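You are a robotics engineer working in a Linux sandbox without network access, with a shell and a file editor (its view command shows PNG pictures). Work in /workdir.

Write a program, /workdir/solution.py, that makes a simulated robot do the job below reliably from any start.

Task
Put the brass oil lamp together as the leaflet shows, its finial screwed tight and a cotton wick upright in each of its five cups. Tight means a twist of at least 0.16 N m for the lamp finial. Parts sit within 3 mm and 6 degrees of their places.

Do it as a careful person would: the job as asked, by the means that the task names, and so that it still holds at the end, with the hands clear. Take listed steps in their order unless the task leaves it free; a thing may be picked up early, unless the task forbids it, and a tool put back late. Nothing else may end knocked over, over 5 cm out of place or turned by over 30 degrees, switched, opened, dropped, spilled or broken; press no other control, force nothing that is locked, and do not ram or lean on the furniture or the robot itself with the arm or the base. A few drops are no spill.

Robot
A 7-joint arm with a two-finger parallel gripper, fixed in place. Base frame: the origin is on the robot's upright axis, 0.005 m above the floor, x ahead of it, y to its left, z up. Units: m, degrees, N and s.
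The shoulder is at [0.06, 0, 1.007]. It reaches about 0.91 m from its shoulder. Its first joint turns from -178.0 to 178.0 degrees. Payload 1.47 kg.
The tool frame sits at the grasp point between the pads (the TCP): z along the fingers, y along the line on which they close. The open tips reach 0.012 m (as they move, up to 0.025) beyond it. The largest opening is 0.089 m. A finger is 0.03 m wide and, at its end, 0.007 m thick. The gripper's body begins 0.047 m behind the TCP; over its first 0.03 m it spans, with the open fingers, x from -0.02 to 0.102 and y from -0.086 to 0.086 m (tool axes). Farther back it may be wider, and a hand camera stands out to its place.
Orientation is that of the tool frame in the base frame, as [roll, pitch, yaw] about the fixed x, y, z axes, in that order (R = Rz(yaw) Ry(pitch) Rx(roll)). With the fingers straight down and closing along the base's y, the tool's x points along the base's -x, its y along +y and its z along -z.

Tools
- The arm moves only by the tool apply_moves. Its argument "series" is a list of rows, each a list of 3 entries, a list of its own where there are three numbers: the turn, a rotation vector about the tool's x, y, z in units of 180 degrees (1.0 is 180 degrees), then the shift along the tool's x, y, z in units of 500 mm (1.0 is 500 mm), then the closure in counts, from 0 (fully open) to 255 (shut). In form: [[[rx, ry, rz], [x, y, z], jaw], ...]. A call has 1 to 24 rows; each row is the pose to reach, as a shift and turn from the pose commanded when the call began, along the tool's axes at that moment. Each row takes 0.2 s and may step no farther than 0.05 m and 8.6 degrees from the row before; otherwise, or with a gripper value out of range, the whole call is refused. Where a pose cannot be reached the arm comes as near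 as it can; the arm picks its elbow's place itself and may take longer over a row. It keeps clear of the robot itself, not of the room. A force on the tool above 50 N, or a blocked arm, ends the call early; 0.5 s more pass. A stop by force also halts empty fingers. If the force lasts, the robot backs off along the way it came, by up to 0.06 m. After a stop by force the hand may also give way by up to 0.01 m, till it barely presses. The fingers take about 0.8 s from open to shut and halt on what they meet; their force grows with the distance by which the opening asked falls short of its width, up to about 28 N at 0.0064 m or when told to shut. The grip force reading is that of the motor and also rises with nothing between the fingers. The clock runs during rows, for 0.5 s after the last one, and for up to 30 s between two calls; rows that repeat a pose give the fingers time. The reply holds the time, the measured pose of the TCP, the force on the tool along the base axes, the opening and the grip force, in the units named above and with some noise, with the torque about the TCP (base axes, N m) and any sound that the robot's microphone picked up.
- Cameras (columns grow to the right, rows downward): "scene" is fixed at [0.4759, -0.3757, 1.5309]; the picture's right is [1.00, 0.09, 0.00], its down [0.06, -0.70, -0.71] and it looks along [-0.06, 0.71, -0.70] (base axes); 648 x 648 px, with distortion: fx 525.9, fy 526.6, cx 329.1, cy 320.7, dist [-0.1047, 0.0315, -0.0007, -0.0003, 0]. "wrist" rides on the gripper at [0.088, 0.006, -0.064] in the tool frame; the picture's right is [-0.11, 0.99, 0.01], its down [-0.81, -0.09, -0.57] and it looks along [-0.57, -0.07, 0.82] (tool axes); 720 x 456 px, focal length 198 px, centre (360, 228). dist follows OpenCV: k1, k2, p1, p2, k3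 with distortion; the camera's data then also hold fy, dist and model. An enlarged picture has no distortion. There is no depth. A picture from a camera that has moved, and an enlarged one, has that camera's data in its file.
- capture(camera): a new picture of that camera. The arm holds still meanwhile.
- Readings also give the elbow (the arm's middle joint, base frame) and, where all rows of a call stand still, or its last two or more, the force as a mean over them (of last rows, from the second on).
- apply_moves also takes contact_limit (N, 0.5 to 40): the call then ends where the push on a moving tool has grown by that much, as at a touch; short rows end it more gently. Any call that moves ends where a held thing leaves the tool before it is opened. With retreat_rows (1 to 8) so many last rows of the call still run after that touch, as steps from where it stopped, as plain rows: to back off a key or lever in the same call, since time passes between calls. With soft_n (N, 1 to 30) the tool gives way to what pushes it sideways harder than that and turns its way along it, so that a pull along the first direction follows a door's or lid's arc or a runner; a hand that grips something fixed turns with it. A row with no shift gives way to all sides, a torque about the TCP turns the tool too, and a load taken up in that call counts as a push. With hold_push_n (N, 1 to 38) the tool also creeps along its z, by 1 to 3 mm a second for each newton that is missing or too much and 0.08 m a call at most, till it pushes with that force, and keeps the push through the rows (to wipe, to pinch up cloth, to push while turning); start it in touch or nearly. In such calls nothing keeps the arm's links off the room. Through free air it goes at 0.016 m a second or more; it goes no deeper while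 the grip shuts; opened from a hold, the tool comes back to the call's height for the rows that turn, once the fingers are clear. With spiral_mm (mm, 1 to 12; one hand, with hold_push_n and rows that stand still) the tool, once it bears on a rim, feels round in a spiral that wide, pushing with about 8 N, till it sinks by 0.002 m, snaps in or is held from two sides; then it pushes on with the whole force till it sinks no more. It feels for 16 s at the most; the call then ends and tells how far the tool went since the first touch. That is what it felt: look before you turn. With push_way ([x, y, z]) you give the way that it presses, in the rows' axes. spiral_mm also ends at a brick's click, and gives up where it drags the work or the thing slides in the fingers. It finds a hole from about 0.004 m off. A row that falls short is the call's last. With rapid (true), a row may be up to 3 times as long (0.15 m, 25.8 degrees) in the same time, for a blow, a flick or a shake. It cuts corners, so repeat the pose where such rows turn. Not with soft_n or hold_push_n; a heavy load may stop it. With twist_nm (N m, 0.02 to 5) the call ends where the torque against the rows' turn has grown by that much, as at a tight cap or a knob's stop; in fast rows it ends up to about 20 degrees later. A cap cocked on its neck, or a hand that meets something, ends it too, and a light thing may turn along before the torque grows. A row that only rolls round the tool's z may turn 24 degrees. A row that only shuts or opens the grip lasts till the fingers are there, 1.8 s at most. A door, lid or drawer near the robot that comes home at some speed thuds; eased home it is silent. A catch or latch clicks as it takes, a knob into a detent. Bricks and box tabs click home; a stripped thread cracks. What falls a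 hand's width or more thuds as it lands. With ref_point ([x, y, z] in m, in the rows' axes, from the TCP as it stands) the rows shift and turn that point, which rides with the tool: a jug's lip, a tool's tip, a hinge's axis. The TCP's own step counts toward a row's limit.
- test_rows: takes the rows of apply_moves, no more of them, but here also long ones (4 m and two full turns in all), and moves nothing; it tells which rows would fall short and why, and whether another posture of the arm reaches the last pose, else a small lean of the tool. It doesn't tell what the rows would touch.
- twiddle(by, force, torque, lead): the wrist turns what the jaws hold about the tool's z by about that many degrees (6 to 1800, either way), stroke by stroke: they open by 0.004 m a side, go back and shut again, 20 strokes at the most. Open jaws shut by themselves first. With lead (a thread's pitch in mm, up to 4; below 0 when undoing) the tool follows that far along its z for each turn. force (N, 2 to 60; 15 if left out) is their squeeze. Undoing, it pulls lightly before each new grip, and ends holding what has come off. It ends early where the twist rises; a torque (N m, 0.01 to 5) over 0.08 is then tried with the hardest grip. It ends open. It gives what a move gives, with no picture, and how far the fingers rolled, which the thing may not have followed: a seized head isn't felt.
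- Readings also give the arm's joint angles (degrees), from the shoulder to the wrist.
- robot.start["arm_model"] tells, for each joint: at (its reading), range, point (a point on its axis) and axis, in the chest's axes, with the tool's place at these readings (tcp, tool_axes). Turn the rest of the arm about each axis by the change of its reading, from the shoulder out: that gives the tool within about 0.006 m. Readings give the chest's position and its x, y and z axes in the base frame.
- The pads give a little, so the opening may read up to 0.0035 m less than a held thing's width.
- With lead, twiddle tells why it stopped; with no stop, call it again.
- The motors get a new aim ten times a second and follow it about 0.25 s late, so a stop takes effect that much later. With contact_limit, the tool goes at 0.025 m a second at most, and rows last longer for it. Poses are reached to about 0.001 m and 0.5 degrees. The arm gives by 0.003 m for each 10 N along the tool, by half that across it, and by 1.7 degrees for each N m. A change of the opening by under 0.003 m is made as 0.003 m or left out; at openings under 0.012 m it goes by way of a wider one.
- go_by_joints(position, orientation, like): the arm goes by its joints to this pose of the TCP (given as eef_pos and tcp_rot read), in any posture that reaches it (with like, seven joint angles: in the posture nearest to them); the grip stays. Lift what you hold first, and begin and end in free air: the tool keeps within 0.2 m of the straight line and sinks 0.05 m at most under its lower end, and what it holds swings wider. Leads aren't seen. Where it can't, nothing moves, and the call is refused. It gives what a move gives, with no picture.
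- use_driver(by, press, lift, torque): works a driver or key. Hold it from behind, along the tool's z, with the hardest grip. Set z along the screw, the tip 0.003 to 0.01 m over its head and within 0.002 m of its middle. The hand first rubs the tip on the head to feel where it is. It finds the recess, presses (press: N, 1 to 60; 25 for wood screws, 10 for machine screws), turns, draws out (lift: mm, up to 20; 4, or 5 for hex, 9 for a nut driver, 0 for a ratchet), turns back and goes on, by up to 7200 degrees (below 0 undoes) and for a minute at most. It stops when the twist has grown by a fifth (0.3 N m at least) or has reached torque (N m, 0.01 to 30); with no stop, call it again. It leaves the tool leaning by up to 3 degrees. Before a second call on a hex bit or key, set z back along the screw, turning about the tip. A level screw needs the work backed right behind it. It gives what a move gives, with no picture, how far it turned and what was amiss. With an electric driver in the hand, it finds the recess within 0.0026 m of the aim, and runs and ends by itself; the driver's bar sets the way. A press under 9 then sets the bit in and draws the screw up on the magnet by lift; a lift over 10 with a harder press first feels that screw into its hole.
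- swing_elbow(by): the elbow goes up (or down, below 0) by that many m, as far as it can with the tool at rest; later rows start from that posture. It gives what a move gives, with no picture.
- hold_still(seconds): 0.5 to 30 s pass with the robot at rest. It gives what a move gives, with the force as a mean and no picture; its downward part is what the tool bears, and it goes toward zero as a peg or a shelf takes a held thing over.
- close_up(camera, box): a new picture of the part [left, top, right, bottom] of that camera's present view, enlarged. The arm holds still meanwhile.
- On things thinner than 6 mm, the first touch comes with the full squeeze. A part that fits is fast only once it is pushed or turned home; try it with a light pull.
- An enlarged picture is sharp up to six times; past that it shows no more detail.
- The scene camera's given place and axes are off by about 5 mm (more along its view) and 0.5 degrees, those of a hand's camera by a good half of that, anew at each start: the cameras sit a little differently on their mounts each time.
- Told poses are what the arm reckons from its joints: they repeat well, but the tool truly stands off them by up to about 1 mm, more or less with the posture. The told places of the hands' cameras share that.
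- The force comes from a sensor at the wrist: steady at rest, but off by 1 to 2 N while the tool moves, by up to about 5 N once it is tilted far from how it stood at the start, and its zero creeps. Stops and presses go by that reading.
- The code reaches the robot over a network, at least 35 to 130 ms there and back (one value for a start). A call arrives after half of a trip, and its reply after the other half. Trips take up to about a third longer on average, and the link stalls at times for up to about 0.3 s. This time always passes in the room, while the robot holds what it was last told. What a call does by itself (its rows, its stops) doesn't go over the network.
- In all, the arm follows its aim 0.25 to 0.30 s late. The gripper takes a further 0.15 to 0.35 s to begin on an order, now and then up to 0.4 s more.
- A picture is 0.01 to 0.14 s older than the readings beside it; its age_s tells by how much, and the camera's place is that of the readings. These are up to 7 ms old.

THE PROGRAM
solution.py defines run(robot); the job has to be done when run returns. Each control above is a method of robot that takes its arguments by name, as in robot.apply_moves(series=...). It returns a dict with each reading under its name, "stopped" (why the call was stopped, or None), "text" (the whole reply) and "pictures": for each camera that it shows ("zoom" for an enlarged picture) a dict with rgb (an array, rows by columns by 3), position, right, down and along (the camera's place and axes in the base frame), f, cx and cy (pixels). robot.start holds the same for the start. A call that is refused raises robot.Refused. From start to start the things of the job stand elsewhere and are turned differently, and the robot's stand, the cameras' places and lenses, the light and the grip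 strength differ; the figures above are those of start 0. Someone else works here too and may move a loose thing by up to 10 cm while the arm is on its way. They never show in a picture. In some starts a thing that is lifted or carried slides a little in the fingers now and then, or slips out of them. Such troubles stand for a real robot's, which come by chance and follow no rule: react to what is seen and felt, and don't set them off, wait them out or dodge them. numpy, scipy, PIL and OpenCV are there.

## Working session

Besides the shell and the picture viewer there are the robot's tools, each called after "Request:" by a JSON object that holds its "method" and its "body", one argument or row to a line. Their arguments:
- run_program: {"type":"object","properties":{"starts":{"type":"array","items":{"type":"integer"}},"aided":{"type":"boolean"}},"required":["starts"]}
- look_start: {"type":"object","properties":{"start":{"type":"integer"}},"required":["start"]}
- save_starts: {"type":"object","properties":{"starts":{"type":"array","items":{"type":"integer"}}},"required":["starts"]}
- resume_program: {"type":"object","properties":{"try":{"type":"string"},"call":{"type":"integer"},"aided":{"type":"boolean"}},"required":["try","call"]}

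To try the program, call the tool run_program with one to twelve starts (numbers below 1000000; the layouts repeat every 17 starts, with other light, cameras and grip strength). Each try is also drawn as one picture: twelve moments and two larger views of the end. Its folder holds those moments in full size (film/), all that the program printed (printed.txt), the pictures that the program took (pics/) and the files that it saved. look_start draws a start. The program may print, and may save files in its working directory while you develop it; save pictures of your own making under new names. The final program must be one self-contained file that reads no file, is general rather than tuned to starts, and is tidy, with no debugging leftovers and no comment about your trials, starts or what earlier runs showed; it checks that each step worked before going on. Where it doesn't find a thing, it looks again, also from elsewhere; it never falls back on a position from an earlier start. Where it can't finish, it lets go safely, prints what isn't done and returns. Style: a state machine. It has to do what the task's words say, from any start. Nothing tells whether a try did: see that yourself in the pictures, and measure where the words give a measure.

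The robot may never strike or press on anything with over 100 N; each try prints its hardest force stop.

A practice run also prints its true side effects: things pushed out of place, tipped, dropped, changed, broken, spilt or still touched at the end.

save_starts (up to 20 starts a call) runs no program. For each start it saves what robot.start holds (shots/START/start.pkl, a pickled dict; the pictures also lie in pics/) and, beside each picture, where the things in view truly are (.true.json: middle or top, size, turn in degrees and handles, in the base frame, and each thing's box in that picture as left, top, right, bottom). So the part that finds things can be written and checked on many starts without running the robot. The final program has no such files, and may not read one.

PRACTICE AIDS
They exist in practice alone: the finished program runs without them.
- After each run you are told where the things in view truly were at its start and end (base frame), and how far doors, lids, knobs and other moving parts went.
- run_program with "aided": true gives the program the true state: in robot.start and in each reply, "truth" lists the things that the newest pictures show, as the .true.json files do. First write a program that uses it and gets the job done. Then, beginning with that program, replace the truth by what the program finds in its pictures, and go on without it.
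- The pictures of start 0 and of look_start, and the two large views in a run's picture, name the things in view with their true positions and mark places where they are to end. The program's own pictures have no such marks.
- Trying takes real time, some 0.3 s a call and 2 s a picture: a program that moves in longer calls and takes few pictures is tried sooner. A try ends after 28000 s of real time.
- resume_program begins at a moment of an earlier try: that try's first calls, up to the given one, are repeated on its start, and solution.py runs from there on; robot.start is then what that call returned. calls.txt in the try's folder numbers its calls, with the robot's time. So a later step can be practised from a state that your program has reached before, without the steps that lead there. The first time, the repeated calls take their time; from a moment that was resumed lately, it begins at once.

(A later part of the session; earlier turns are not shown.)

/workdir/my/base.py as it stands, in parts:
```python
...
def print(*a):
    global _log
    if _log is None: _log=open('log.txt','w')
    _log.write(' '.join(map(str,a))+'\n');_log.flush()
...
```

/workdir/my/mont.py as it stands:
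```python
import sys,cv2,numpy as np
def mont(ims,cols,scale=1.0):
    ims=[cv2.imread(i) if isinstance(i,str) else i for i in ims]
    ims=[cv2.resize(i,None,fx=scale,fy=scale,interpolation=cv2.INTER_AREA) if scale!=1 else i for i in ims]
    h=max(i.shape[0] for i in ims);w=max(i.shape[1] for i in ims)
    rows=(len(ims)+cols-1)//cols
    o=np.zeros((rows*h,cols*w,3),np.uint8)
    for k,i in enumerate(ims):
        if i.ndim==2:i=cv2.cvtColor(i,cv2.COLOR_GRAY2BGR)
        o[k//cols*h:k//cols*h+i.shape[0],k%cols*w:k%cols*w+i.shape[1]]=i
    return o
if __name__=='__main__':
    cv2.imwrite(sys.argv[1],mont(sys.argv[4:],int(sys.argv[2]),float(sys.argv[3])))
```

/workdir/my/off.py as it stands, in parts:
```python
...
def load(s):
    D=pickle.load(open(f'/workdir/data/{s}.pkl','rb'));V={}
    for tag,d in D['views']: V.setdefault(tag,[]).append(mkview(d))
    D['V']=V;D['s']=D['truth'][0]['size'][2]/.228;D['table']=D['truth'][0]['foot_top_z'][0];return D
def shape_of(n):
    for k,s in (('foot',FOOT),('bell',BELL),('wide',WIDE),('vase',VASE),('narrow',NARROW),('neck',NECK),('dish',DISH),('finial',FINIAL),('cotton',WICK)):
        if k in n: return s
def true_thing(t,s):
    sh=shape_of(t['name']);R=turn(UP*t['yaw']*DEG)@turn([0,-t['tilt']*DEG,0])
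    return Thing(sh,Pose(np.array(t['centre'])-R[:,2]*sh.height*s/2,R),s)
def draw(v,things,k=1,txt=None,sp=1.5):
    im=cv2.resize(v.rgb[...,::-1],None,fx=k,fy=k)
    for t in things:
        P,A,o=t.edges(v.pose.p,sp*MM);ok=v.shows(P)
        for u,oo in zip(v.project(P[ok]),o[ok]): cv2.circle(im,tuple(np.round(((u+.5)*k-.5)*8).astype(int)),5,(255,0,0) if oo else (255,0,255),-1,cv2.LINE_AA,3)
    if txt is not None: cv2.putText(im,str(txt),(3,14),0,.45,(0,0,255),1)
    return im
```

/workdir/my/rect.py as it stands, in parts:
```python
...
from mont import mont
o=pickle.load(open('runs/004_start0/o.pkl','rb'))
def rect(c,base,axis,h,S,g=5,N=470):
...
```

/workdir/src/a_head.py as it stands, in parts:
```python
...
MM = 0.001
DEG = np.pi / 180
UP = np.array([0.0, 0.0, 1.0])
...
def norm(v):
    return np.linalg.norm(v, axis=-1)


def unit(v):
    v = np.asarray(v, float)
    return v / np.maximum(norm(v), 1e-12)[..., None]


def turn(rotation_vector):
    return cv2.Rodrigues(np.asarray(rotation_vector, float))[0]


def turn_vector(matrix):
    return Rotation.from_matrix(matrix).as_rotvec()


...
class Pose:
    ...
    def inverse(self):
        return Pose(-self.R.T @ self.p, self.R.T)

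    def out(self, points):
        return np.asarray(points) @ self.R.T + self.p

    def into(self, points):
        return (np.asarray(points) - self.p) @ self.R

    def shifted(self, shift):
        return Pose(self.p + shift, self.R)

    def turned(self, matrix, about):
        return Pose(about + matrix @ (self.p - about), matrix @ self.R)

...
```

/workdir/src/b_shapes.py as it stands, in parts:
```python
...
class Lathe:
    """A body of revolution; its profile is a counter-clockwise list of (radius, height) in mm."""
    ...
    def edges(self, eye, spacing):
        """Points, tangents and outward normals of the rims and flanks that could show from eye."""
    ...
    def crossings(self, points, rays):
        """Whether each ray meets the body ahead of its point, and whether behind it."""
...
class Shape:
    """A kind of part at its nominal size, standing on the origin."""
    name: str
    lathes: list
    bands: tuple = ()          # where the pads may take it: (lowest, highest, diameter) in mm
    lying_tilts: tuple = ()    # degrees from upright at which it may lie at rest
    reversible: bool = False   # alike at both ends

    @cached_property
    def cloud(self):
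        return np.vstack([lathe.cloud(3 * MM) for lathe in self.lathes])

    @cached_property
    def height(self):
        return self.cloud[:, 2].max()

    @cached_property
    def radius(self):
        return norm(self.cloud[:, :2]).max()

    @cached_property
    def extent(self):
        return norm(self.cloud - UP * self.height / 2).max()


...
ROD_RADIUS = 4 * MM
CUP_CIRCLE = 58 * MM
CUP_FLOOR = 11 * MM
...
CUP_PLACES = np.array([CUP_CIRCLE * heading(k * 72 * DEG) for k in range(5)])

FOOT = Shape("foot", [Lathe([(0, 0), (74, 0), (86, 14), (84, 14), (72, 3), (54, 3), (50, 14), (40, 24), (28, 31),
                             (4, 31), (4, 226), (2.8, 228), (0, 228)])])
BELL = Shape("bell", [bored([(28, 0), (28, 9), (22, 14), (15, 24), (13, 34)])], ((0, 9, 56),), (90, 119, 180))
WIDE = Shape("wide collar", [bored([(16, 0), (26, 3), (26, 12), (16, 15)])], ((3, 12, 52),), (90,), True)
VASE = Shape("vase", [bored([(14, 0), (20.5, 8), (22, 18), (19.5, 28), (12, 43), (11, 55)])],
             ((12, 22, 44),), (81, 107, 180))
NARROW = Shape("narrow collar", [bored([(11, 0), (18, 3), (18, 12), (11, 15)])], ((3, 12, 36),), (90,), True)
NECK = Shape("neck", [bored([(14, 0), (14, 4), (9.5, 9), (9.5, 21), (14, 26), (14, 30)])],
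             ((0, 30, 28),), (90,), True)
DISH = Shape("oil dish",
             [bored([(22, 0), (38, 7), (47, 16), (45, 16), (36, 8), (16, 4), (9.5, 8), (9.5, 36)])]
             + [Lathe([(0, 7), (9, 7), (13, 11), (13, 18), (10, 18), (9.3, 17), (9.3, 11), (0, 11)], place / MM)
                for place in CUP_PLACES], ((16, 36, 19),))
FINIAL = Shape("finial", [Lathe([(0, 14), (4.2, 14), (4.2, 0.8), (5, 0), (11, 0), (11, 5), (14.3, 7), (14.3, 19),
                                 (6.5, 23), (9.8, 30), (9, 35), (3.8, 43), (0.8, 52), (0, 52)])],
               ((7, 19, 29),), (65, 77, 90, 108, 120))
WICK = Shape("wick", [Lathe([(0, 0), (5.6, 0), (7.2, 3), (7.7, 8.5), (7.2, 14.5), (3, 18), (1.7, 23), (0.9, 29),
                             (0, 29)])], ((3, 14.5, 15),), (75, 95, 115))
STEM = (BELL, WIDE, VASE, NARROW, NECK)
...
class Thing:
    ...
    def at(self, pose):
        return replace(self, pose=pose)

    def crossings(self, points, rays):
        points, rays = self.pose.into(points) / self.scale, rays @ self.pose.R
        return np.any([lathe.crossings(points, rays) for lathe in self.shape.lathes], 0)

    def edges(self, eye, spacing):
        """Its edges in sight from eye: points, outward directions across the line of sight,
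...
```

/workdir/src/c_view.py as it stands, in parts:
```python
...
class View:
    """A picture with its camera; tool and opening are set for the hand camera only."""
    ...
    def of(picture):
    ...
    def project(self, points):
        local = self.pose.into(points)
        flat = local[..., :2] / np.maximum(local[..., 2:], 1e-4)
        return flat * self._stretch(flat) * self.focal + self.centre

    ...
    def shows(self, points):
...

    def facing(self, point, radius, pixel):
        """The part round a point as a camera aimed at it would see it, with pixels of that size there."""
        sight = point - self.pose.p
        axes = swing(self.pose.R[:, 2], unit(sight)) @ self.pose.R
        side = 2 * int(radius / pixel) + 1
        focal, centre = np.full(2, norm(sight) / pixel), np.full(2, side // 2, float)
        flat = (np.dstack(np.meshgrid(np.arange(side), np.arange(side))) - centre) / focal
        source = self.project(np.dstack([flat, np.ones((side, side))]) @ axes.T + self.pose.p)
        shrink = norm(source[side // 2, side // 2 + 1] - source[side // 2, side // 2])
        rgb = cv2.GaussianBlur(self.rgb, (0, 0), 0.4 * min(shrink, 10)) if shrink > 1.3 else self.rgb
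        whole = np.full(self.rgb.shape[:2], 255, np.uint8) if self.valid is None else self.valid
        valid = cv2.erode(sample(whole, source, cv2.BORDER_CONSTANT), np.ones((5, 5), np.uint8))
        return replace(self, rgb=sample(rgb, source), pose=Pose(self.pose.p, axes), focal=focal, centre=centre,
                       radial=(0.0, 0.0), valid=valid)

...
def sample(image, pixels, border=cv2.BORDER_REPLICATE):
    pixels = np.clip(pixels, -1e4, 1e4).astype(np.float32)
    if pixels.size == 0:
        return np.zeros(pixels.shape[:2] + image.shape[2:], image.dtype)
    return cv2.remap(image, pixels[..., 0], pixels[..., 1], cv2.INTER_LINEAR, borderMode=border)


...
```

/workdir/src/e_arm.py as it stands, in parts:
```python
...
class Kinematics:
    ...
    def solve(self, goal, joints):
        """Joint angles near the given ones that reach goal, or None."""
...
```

```bash
cd /workdir; for d in runs/006_* runs/007_*; do s=${d##*start}; cp $d/o.pkl data/$s.pkl; grep -H -E "noik|refus" $d/log.txt; done; cat > src/d_fit.py <<'E'
# ---------------------------------------------------------------- fitting outlines to pictures

def edge_evidence(view, pixels, normals):
    """How strong the picture's edge is across each normal, and the same as a share from 0 to 1."""
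    gx, gy = (sample(g, pixels) for g in view.gradients)
    nx, ny = normals[:, None, None, 0], normals[:, None, None, 1]
    strength = norm(gx * nx + gy * ny)
    aligned = np.maximum(strength - 1.5 * norm(gy * nx - gx * ny), 0) ** 2
    return strength, aligned / (aligned + 9)


def measure_edges(thing, view, reach, hidden_by=()):
    """Outline points, their outward directions, how far out the picture's edge lies, and how sure that is."""
    spacing = max(1.0 * MM, thing.shape.radius / 25)
    points, across, outer = thing.edges(view.pose.p, spacing)
    shown = view.shows(points)
    for other in hidden_by:
        shown &= ~other.crossings(points, unit(view.pose.p - points))[0]
    points, across, outer = points[shown], across[shown], outer[shown]
    step = 0.7 * norm(thing.middle - view.pose.p) / view.focal[0]
    count = int(1.8 * reach / step) + 3
    offsets = np.arange(-count, count + 1) * step
    pixels = view.project(points[:, None] + across[:, None] * offsets[:, None])
    strength, share = edge_evidence(view, pixels, unit(pixels[:, -1] - pixels[:, 0]))
    left, middle, right = strength[:, :-2], strength[:, 1:-1], strength[:, 2:]
    peaks = ((middle > left) & (middle >= right)) * share[:, 1:-1]
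    rank = peaks * middle ** 0.3 * np.exp(-0.5 * (offsets[1:-1] / reach) ** 2)
    best = np.arange(len(points)), rank.argmax(1)
    curve = np.minimum(left[best] - 2 * middle[best] + right[best], -1e-6)
    found = offsets[1:-1][best[1]] + step * np.clip(0.5 * (left[best] - right[best]) / curve, -1, 1)
    return points, across, found, peaks[best], np.where(outer, 1.0, 0.5)


def robust_step(jacobian, found, weight, reach, leeway, drift):
    """The change of the unknowns that best explains the found offsets, outliers aside."""
    step = np.zeros(len(leeway))
    for _ in range(5):
        trust = weight / (1 + ((found - jacobian @ step) / (0.4 * reach)) ** 2) ** 2 / (1.5 * MM) ** 2
        step = np.linalg.solve((jacobian.T * trust) @ jacobian + np.diag(leeway ** -2.0),
                               jacobian.T @ (trust * found) - drift / leeway ** 2)
    return step


def pose_jacobian(thing, points, across):
    arm = points - thing.middle
    return np.column_stack([across, np.cross(arm, across), (arm * across).sum(1)])


def stepped(thing, step):
    pose = thing.pose.turned(turn(step[3:6]), thing.middle).shifted(step[:3] - thing.axis * thing.height / 2 * step[6])
    return replace(thing, pose=pose, scale=thing.scale * (1 + step[6]))


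def fit(thing, views, reach=2.5 * MM, shift=20 * MM, tilt=30 * DEG, size=1e-6, hidden_by=()):
    """Moves a thing onto its edges; shift, tilt and size say how far it may plausibly be off."""
    leeway = np.concatenate([np.broadcast_to(shift, 3), np.broadcast_to(tilt, 3), [size]]) + 1e-7
    drift, finest = np.zeros(7), thing.shape.roughness
    for reach in np.geomspace(reach, 2 * finest, 5).tolist() + [2 * finest]:
        points, across, found, sure, worth = (np.concatenate(v) for v in zip(
            *(measure_edges(thing, view, reach, hidden_by) for view in views)))
        if len(points) < 15:
            return replace(thing, support=0.0)
        jacobian = pose_jacobian(thing, points, across)
        step = robust_step(jacobian, found, sure * worth, reach, leeway, drift)
        thing, drift = stepped(thing, step), drift + step
    agreed = sure * np.exp(-0.5 * ((found - jacobian @ step) / finest) ** 2)
    return replace(thing, support=float(np.average(agreed, weights=worth)))


def fit_mount(things, views_of):
    """Fits things together with the error in the hand camera's told place; returns both."""
    error, count = Pose(np.zeros(3)), len(things)
    leeway = np.array([0.02, 0.02, 0.02, 0.003, 0.003, 0.1, 0.05] * count + [4 * MM] * 3 + [0.5 * DEG] * 3)
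    drift = np.zeros(len(leeway))
    for reach in np.geomspace(5 * MM, 0.8 * MM, 9):
        blocks = []
        for k, (thing, views) in enumerate(zip(things, views_of)):
            for view in views:
                view = view.corrected(error)
                points, across, found, sure, worth = measure_edges(thing, view, reach)
                jacobian = np.zeros((len(points), len(leeway)))
                jacobian[:, 7 * k:7 * k + 7] = pose_jacobian(thing, points, across)
                jacobian[:, -6:] = -np.hstack([across @ view.pose.R,
                                               np.cross(points - view.pose.p, across) @ view.pose.R])
                blocks.append((jacobian, found, sure * worth))
        step = robust_step(*(np.concatenate(v) for v in zip(*blocks)), reach, leeway, drift)
        things = [stepped(thing, step[7 * k:]) for k, thing in enumerate(things)]
        error, drift = error @ Pose(step[-6:-3], turn(step[-3:])), drift + step
    return things, error


E
python3 - <<'E'
s=open('/workdir/src/b_shapes.py').read()
s=s.replace("""    reversible: bool = False   # alike at both ends
""","""    reversible: bool = False   # alike at both ends
    roughness: float = 0.3 * MM
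""").replace("((3, 14.5, 15),), (75, 95, 115))","((3, 14.5, 15),), (75, 95, 115), roughness=0.55 * MM)")
open('/workdir/src/b_shapes.py','w').write(s)
s=open('/workdir/src/c_view.py').read()
s=s.replace("""    def facing(""","""    def corrected(self, error):
        view = replace(self, pose=self.pose @ error)
        view.__dict__["gradients"] = self.gradients
        return view

    def facing(""")
open('/workdir/src/c_view.py','w').write(s)
E
python3 -c "
exec(open('my/off.py').read())
D=load(0);ims=[]
ids=[1,2,3,4,5]
th=[true_thing(D['truth'][i],D['s']) for i in ids]
t0=time.time()
th2,err=fit_mount(th,[[v.facing(t.middle,t.extent+.01,.3*MM) for v in D['V'][i]] for i,t in zip(ids,th)])
print(time.time()-t0,err.p*1000,turn_vector(err.R)/DEG,[t.scale for t in th2],D['s'])
for i,tag,px in((0,'foot',.45),(6,6,.35)):
    t=true_thing(D['truth'][i],D['s'])
    vs=[v.facing(t.pose.p+UP*.01,px*.235,px*MM) for v in D['V'][tag][:2]]
    for v in vs:
        t2=fit(t,[v],4*MM,shift=3*MM,tilt=[0,0,.1]);print(t2.support)
        ims.append(draw(v,[t2],1))
cv2.imwrite('my/a.png',mont(ims,4))"
```

```text
runs/007_start13/log.txt:noik [0.29366694 0.5755517  1.05585292]
0.40747904777526855 [ 1.17 -1.87 -0.12] [-0.16 -0.15 -0.01] [np.float64(1.0727453557249969), np.float64(1.0853684772271222), np.float64(1.0641151777071225), np.float64(1.079174250697401), np.float64(1.07718599569699)] 1.0789473684210527
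0.2738273443897427
0.4643507260797841
0.04501838338275464
0.12016204370900443
```

View /workdir/my/a.png

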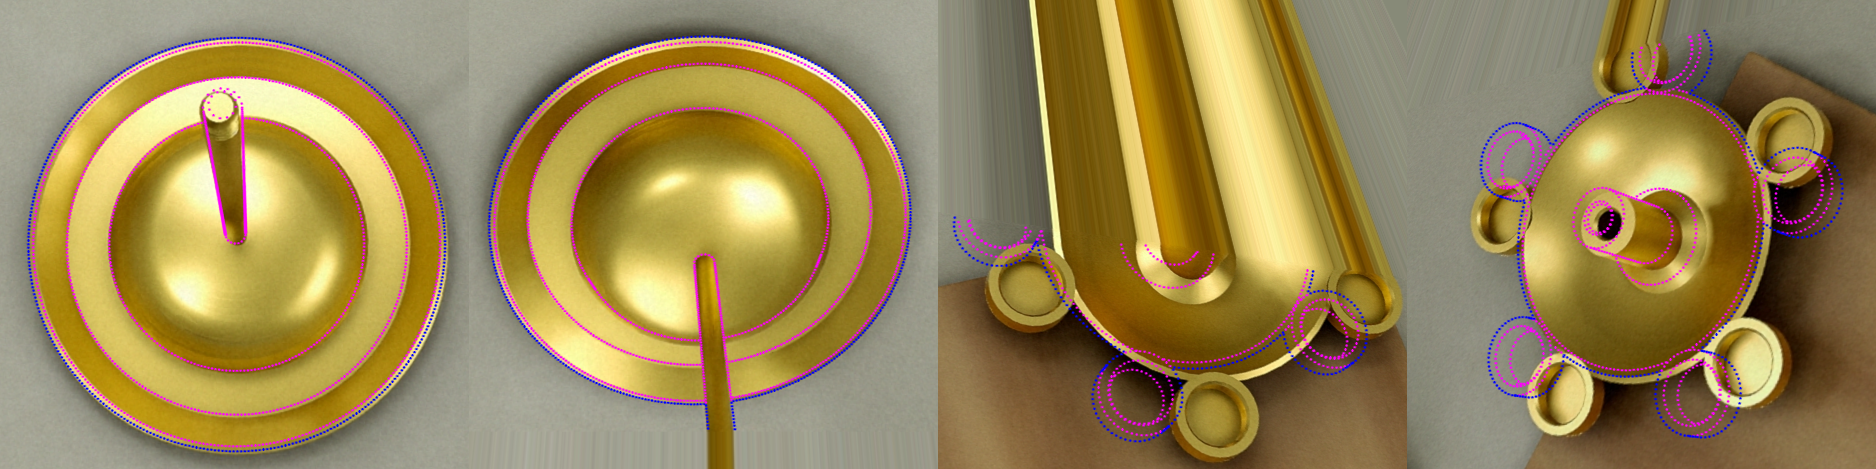

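```bash
cd /workdir; python3 - <<'E'
s=open('/workdir/my/off.py').read()
s=s.replace("""    return Thing(sh,Pose(np.array(t['centre'])-""","""    if sh is DISH:
        R=R@turn(UP*90*DEG);return Thing(sh,Pose(np.array(t['centre'])-R[:,2]*sh.height*s/2-R[:,0]*.0054*s,R),s)
    return Thing(sh,Pose(np.array(t['centre'])-""")
open('/workdir/my/off.py','w').write(s)
s=open('/workdir/src/b_shapes.py').read()
s=s.replace("CUP_CIRCLE = 58","CUP_CIRCLE = 57").replace("(84, 14), (72, 3), (54, 3)","(83, 14), (73, 3), (55, 3)")
open('/workdir/src/b_shapes.py','w').write(s)
E
cat > my/prof.py <<'E'
exec(open('my/off.py').read())
sets=[]
for s in (0,1,4,9,10,12,14):
    D=load(s);th=[];vs=[]
    for i,t in enumerate(D['truth']):
        sh=shape_of(t['name'])
        if sh is None: continue
        t=true_thing(t,D['s']);V=D['V']['foot']+D['V']['tip'] if sh is FOOT else D['V'][i]
        if s==0:
            for tt,_,c in pickle.load(open('runs/004_start0/o.pkl','rb')):
                if tt['centre']==D['truth'][i]['centre']:
                    v=View.of(c);V=V+[replace(v,tool=v.pose@Pose(*D['mount']).inverse())]
        if sh is not FOOT: V=[v.facing(t.middle,t.extent+.01,max(.15*MM,.9*norm(t.middle-v.pose.p)/v.focal[0])) for v in V]
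        th.append(t);vs.append(V)
    th2,err=fit_mount(th,vs);vs=[[v.corrected(err) for v in V] for V in vs]
    print(s,err.p*1000,turn_vector(err.R)/DEG,np.array([t.scale/D['s']*100 for t in th2]).round(1))
    sc=np.median([t.scale for t in th2 if t.shape in (WIDE,NARROW,NECK)]+[D['s']]*2)
    sets.append((D,[replace(t,scale=sc) for t in th2],vs,th))
for sh in (FOOT,BELL,WIDE,VASE,NARROW,NECK,DISH,FINIAL,WICK):
    prof=[l.corner.copy() for l in sh.lathes[:2]];p0=np.concatenate([p.ravel() for p in prof]+[[CUP_CIRCLE]]);x=p0.copy();n0=prof[0].size
    for it,reach in enumerate(np.geomspace(1.5*MM,.6*MM if sh is not WICK else 1.2*MM,8)):
        H=np.eye(len(x))/(1.5*MM)**2;g=-H@(x-p0);sup=[]
        for D,th,vs,_ in sets:
            for k,t in enumerate(th):
                if t.shape is not sh: continue
                t=th[k]=fit(t,vs[k],1.2*MM);sup.append(t.support)
                P,A,f,su,wo=(np.concatenate(v) for v in zip(*(measure_edges(t,v,reach) for v in vs[k])))
                L=t.pose.into(P)/t.scale;a=A@t.pose.R*t.scale;J=np.zeros((len(P),len(x)));done=np.zeros(len(P),bool)
                for li,l in enumerate(sh.lathes):
                    q=L-l.offset;rz=np.c_[norm(q[:,:2]),q[:,2]];ar=(unit(q[:,:2])*a[:,:2]).sum(1)
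                    d=rz[:,None]-l.corner;u=np.clip((d*l.along).sum(2),0,l.length);e=norm(d-u[...,None]*l.along);i=e.argmin(1);m=np.where((e.min(1)<1e-6)&~done)[0];done[m]=True
                    i=i[m];u=u[m,i]/l.length[i];o=n0 if li else 0
                    for ii,w in((i,1-u),((i+1)%len(l.corner),u)):
                        J[m,o+2*ii]+=w*ar[m];J[m,o+2*ii+1]+=w*a[m,2]
                    if li:J[m,-1]=a[m]@unit(l.offset)
                J[:,(p0==0)|((abs(p0-sh.height)<1e-9)&(np.arange(len(x))%2==1))]=0
                w=su*wo/(1+(f/(.4*reach))**2)**2/(1.5*MM)**2;Q=pose_jacobian(t,P,A)[:,:6]
                B=(J.T*w)@Q;C=np.linalg.inv((Q.T*w)@Q+np.eye(6))
                H+=(J.T*w)@J-B@C@B.T;g+=J.T@(w*f)-B@C@(Q.T@(w*f))
        x=x+np.linalg.solve(H,g)
        sh.lathes=[Lathe(x[:n0].reshape(-1,2)/MM)]+[Lathe(x[n0:-1].reshape(-1,2)/MM,unit(l.offset)*x[-1]/MM) for l in sh.lathes[1:]]
    print(sh.name,np.round(sup,2)[:7],[[tuple(c) for c in (l.corner/MM).round(1).tolist()] for l in sh.lathes[:2]],x[-1].round(4))
for D,th,vs,tr in sets: print(np.array([(a.pose.p-b.pose.p)*1000 for a,b in zip(th,tr)]).T.round(1)[2])
D,th,vs,_=sets[0]
cv2.imwrite('my/a.png',mont([draw(vs[k][j].facing(c,r,r/235),[th[k]]) for k,j,c,r in((0,1,th[0].pose.p,.11),(0,-3,th[0].pose.p,.11),(0,-1,th[0].top-UP*.008,.015),(6,1,th[6].middle,.08),(6,2,th[6].middle,.08),(6,3,th[6].middle,.08),(12,0,th[12].middle,.035),(11,2,th[11].middle,.02))],4))
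E
time python3 my/prof.py
```

```text
0 [ 2.46 -1.06  1.08] [ 0.12 -0.38 -0.18] [100.   99.3  99.7  98.  100.9  99.8  99.3 101.  100.7 102.6 101.6 102.7  98.9]
1 [0.79 1.87 1.35] [-0.21 -0.16  0.2 ] [ 99.1  98.8  99.6  98.7  99.9  99.8 100.  102.1 102.4 103.  102.7 102.4  97.1]
4 [1.28 0.43 2.95] [-0.04 -0.34  0.17] [ 98.5  99.2  99.6  98.2  99.4  99.5  99.7 102.   99.8 101.8 102.  101.4  97.9]
9 [-0.28  1.03  1.33] [0.06 0.13 0.06] [100.2  99.4 100.2  98.1  99.8  99.8 100.1 100.6 102.6 103.1 102.5 101.4  96.2]
10 [ 2.33 -0.07 -3.55] [ 0.07 -0.08  0.68] [100.8 100.5 100.7  99.9 100.9 101.  100.8 101.8 102.1 102.  101.9 102.1  99.6]
12 [-1.71 -2.05  1.28] [ 0.22  0.03 -0.05] [ 99.3  99.9 100.4 100.  100.1  99.9 100.6 102.1 101.2 102.  102.  102.  100.1]
14 [1.05 1.48 1.37] [-0.01 -0.1   0.26] [ 99.   99.   98.3  98.3  99.6  99.8  99.5 101.  101.6 101.5 102.4 101.8  99.7]
foot [0.45 0.6  0.52 0.44 0.52 0.6  0.55] [[(0.0, 0.0), (73.9, 0.0), (85.8, 13.5), (82.6, 14.3), (72.3, 3.8), (54.4, 3.6), (50.9, 14.3), (40.0, 24.0), (28.0, 30.8), (3.5, 30.9), (3.9, 225.8), (3.0, 228.0), (0.0, 228.0)]] 0.057
bell [0.4  0.82 0.9  0.88 0.88 0.86 0.85] [[(4.5, 0.8), (5.3, 0.0), (27.8, 0.0), (27.9, 8.6), (21.6, 13.6), (13.9, 24.1), (13.2, 34.0), (4.9, 34.0), (4.6, 33.2)]] 0.057
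wide collar [0.67 0.81 0.85 0.85 0.88 0.87 0.29] [[(4.4, 0.8), (5.3, 0.0), (16.0, 0.0), (25.8, 2.7), (26.1, 12.0), (15.7, 15.0), (4.9, 15.0), (4.5, 14.3)]] 0.057
vase [0.57 0.74 0.81 0.8  0.82 0.66 0.83] [[(4.4, 0.8), (5.3, 0.0), (14.5, 0.0), (19.9, 7.4), (21.6, 16.8), (19.3, 27.5), (11.3, 42.9), (11.2, 55.0), (5.1, 55.0), (4.4, 54.1)]] 0.057
narrow collar [0.71 0.87 0.85 0.82 0.85 0.81 0.78] [[(4.6, 1.0), (5.3, 0.0), (11.5, 0.0), (17.7, 3.0), (18.1, 12.3), (11.0, 15.0), (4.8, 15.0), (4.4, 14.6)]] 0.057
neck [0.66 0.81 0.9  0.82 0.86 0.79 0.84] [[(4.4, 0.8), (5.3, 0.0), (13.8, 0.0), (14.0, 3.7), (9.3, 9.1), (9.2, 20.9), (13.7, 25.7), (14.1, 30.0), (5.1, 30.0), (4.3, 29.0)]] 0.057
oil dish [0.37 0.53 0.62 0.56 0.64 0.49 0.6 ] [[(4.4, 0.8), (5.3, 0.0), (22.0, 0.0), (38.1, 6.9), (47.2, 16.4), (44.8, 17.4), (36.0, 8.0), (16.8, 3.5), (9.7, 7.8), (9.8, 36.0), (5.1, 36.0), (4.7, 35.1)], [(0.0, 7.0), (9.0, 7.2), (12.8, 11.0), (13.2, 17.8), (10.1, 17.6), (9.5, 16.8), (9.5, 11.1), (0.0, 11.0)]] 0.0568
finial [0.52 0.14 0.1  0.12 0.09 0.09 0.08] [[(0.0, 14.0), (4.2, 14.0), (4.2, 0.8), (5.0, 0.0), (11.0, 0.0), (11.2, 4.9), (14.0, 7.2), (14.1, 18.7), (6.6, 22.8), (9.9, 30.3), (9.0, 34.7), (3.8, 42.9), (0.6, 52.0), (0.0, 52.0)]] 0.057
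wick [0.53 0.45 0.79 0.46 0.67 0.8  0.79] [[(0.0, 0.0), (6.2, 0.0), (7.6, 3.2), (7.9, 7.5), (7.5, 13.1), (2.9, 18.1), (1.7, 23.0), (0.9, 29.0), (0.0, 29.0)]] 0.057
[-0.1 -0.3  1.8  1.9  1.2  0.6  4.4  1.7  2.9  2.2  3.9  2.4  2.3]
[-1.1 -1.4 -1.9 -2.  -2.2 -2.1  0.9 -1.1 -1.5 -1.3 -1.3 -1.5  3.4]
[-0.5 -2.4 -2.5 -2.8 -2.5 -2.8 -1.1 -3.8 -6.7 -3.1 -3.4 -3.3  9.3]
[ 0.8  2.5  2.7  2.9  1.2  3.2  4.8  2.8  2.8  2.3  2.   2.1 -3.1]
[-0.5  0.2 -0.3  0.4 -0.6 -0.4  2.3 -0.2  0.6  0.6  0.   0.5  1.3]
[-1.  -2.1 -2.  -3.3 -2.5 -2.2  0.7 -2.2 -1.8 -2.  -2.1 -2.2  3.1]
[-0.5 -1.2  2.5 -1.6 -1.5 -1.3  1.3 -2.3 -1.8 -2.3 -1.9 -2.  10.9]
real	0m46.509s
user	1m3.219s
sys	0m1.255s
```

View /workdir/my/a.png

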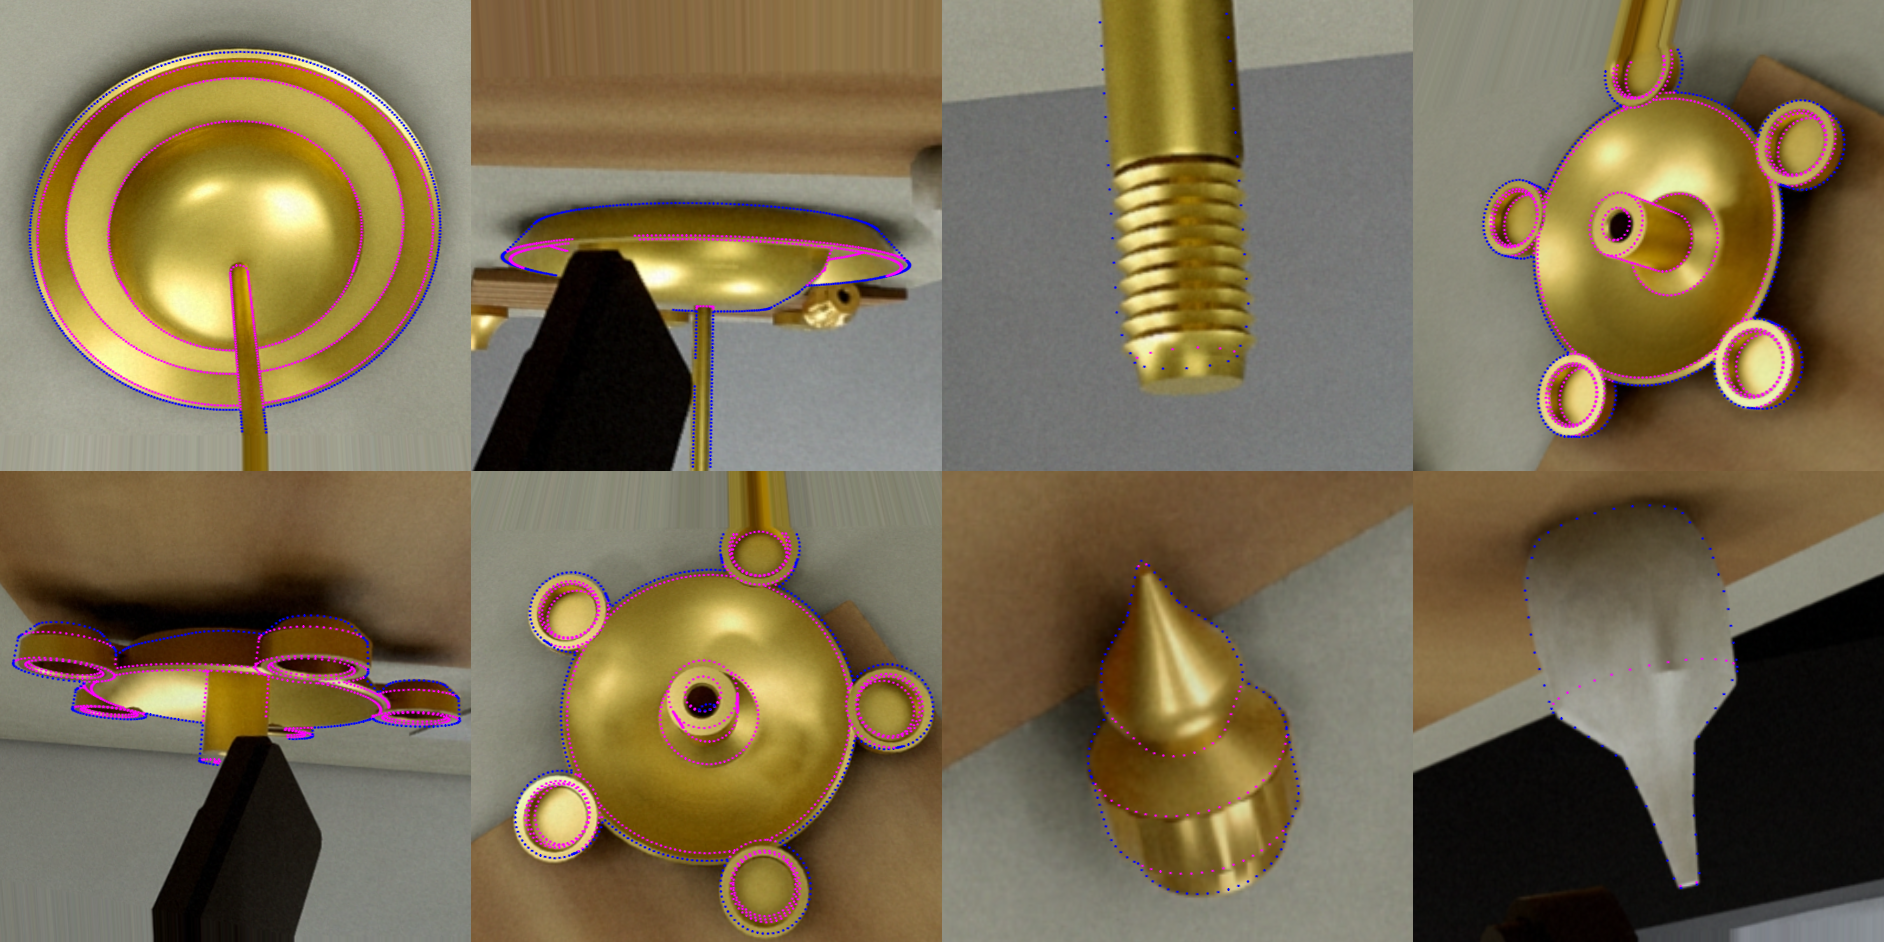

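```bash
cd /workdir; python3 - <<'E'
s=open('/workdir/src/b_shapes.py').read()
s=s.replace("(22, 14), (15, 24), (13, 34)","(21.5, 14), (14, 24), (13, 34)").replace("(14, 0), (20.5, 8), (22, 18), (19.5, 28), (12, 43), (11, 55)","(14, 0), (20, 7.5), (21.8, 17), (19.4, 27.5), (11.4, 43), (11, 55)")
s=s.replace("(9.5, 9), (9.5, 21)","(9.2, 9), (9.2, 21)").replace("(47, 16), (45, 16), (36, 8), (16, 4), (9.5, 8), (9.5, 36)","(47, 19), (45, 20), (36, 10), (17, 5.5), (9.7, 10), (9.7, 36)")
s=s.replace("[(0, 7), (9, 7), (13, 11), (13, 18), (10, 18), (9.3, 17), (9.3, 11), (0, 11)]","[(0, 10), (9, 10), (13, 13), (13, 20), (10.3, 20), (9.5, 19), (9.5, 13), (0, 13)]")
s=s.replace("(5.6, 0), (7.2, 3), (7.7, 8.5), (7.2, 14.5), (3, 18)","(6.1, 0), (7.5, 3), (7.9, 8), (7.4, 13.6), (2.9, 18)").replace("(4, 226), (2.8, 228)","(4, 225.5), (3, 228)").replace("(83, 14), (73, 3), (55, 3)","(83, 15), (72.5, 4), (54.5, 4)")
open('/workdir/src/b_shapes.py','w').write(s)
s=open('my/prof.py').read()
s=s.replace("        th.append(t);vs.append(V)","""        if sh is FINIAL or (sh is WICK and t.tilt>1):
            t=max((fit(t.at(t.pose.turned(turn(UP*a*DEG),t.middle)),V[:2],4*MM) for a in range(0,360,15)),key=lambda t:t.support)
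        th.append(t);vs.append(V)""")
s=s.replace("""    sets.append((D,[replace(t,scale=sc) for t in th2],vs,th))""","""    T=[];W=[]
    for t,V in zip(th2,vs):
        for v in V:
            u=fit(replace(t,scale=D['s']),[v],2*MM,shift=3*MM,tilt=.002)
            if u.support>.3:T.append(u);W.append([v])
    sets.append((D,T,W,th))""")
s=s.replace("fit(t,vs[k],1.2*MM)","fit(t,vs[k],1.2*MM,shift=.3*MM,tilt=.001)").replace("np.eye(6))","np.diag([1e7]*3+[1e6]*3))").replace("np.round(sup,2)[:7]","np.percentile(sup,[10,50,90]).round(2)")
s=s[:s.index("for D,th,vs,tr in sets: print")]+"""
D,th,vs,_=sets[0]
F=[k for k,t in enumerate(th) if t.shape is FOOT];Di=[k for k,t in enumerate(th) if t.shape is DISH];f=th[F[0]];d=th[Di[0]]
cv2.imwrite('my/a.png',mont([draw(vs[k][0].facing(c,r,r/235),[th[k]]) for k,c,r in((F[1],f.pose.p+[.05,-.05,0],.04),(F[1],f.pose.p+[-.05,.05,0],.04),(F[-1],th[F[-1]].top-UP*.008,.015),(Di[1],d.pose.out(CUP_PLACES[1])+UP*.02,.025),(Di[2],d.pose.out(CUP_PLACES[2])+UP*.02,.03),(Di[3],d.pose.out(CUP_PLACES[2])+UP*.02,.025),(Di[3],d.middle,.03),(Di[1],d.middle,.03))],4,.8))
"""
s=s.replace("np.geomspace(1.5*MM,.6*MM if sh is not WICK else 1.2*MM,8)","np.geomspace(1.2*MM,.5*MM if sh is not WICK else 1.2*MM,10)").replace("    print(s,err.p","    if 0:print(s,err.p")
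open('my/prof.py','w').write(s)
E
time python3 my/prof.py
```

```text
foot [0.68 0.82 0.9 ] [[(0.0, 0.0), (74.0, 0.0), (86.2, 13.5), (82.7, 15.0), (72.2, 4.7), (54.0, 6.1), (51.3, 14.8), (40.0, 24.0), (28.0, 31.0), (3.6, 30.9), (3.9, 225.6), (3.0, 228.0), (0.0, 228.0)]] 0.057
bell [0.7  0.81 0.86] [[(4.5, 0.8), (5.3, 0.0), (27.9, 0.0), (28.0, 8.6), (21.6, 14.1), (13.4, 23.9), (13.3, 34.0), (5.0, 34.0), (4.6, 33.3)]] 0.057
wide collar [0.81 0.86 0.9 ] [[(4.4, 0.8), (5.3, 0.0), (16.0, 0.0), (25.8, 2.8), (26.1, 12.0), (15.6, 15.0), (4.9, 15.0), (4.6, 14.3)]] 0.057
vase [0.72 0.8  0.86] [[(4.5, 0.8), (5.3, 0.0), (14.0, 0.0), (20.0, 7.2), (21.7, 16.4), (19.5, 27.0), (11.2, 43.0), (11.2, 55.0), (5.2, 55.0), (4.3, 54.2)]] 0.057
narrow collar [0.8  0.84 0.87] [[(4.5, 0.7), (5.3, 0.0), (11.4, 0.0), (17.8, 2.7), (18.1, 11.8), (11.2, 15.0), (5.0, 15.0), (4.5, 14.3)]] 0.057
neck [0.76 0.83 0.89] [[(4.3, 0.8), (5.3, 0.0), (13.8, 0.0), (13.9, 3.7), (9.3, 9.1), (9.2, 21.0), (13.8, 25.9), (14.1, 30.0), (5.1, 30.0), (4.3, 29.1)]] 0.057
oil dish [0.54 0.67 0.74] [[(4.6, 0.8), (5.3, 0.0), (22.0, 0.0), (38.1, 6.8), (47.1, 18.8), (44.8, 20.4), (36.0, 10.0), (16.8, 5.4), (9.7, 9.9), (10.2, 36.0), (4.5, 36.0), (4.5, 35.2)], [(0.0, 10.0), (9.0, 10.1), (12.8, 13.1), (13.2, 20.1), (10.1, 19.3), (10.1, 18.9), (9.7, 13.0), (0.0, 13.0)]] 0.0568
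finial [0.53 0.64 0.72] [[(0.0, 14.0), (4.2, 14.0), (4.1, 0.9), (5.0, 0.0), (10.8, 0.0), (10.8, 4.2), (14.3, 7.9), (14.1, 19.1), (6.7, 23.8), (9.8, 30.5), (9.2, 34.3), (3.7, 42.9), (0.8, 52.0), (0.0, 52.0)]] 0.057
wick [0.59 0.79 0.86] [[(0.0, 0.0), (6.2, 0.0), (7.6, 3.3), (8.0, 7.2), (7.5, 13.2), (3.0, 18.2), (1.7, 23.0), (0.9, 29.0), (0.0, 29.0)]] 0.057
real	1m5.730s
user	1m18.919s
sys	0m0.943s
```

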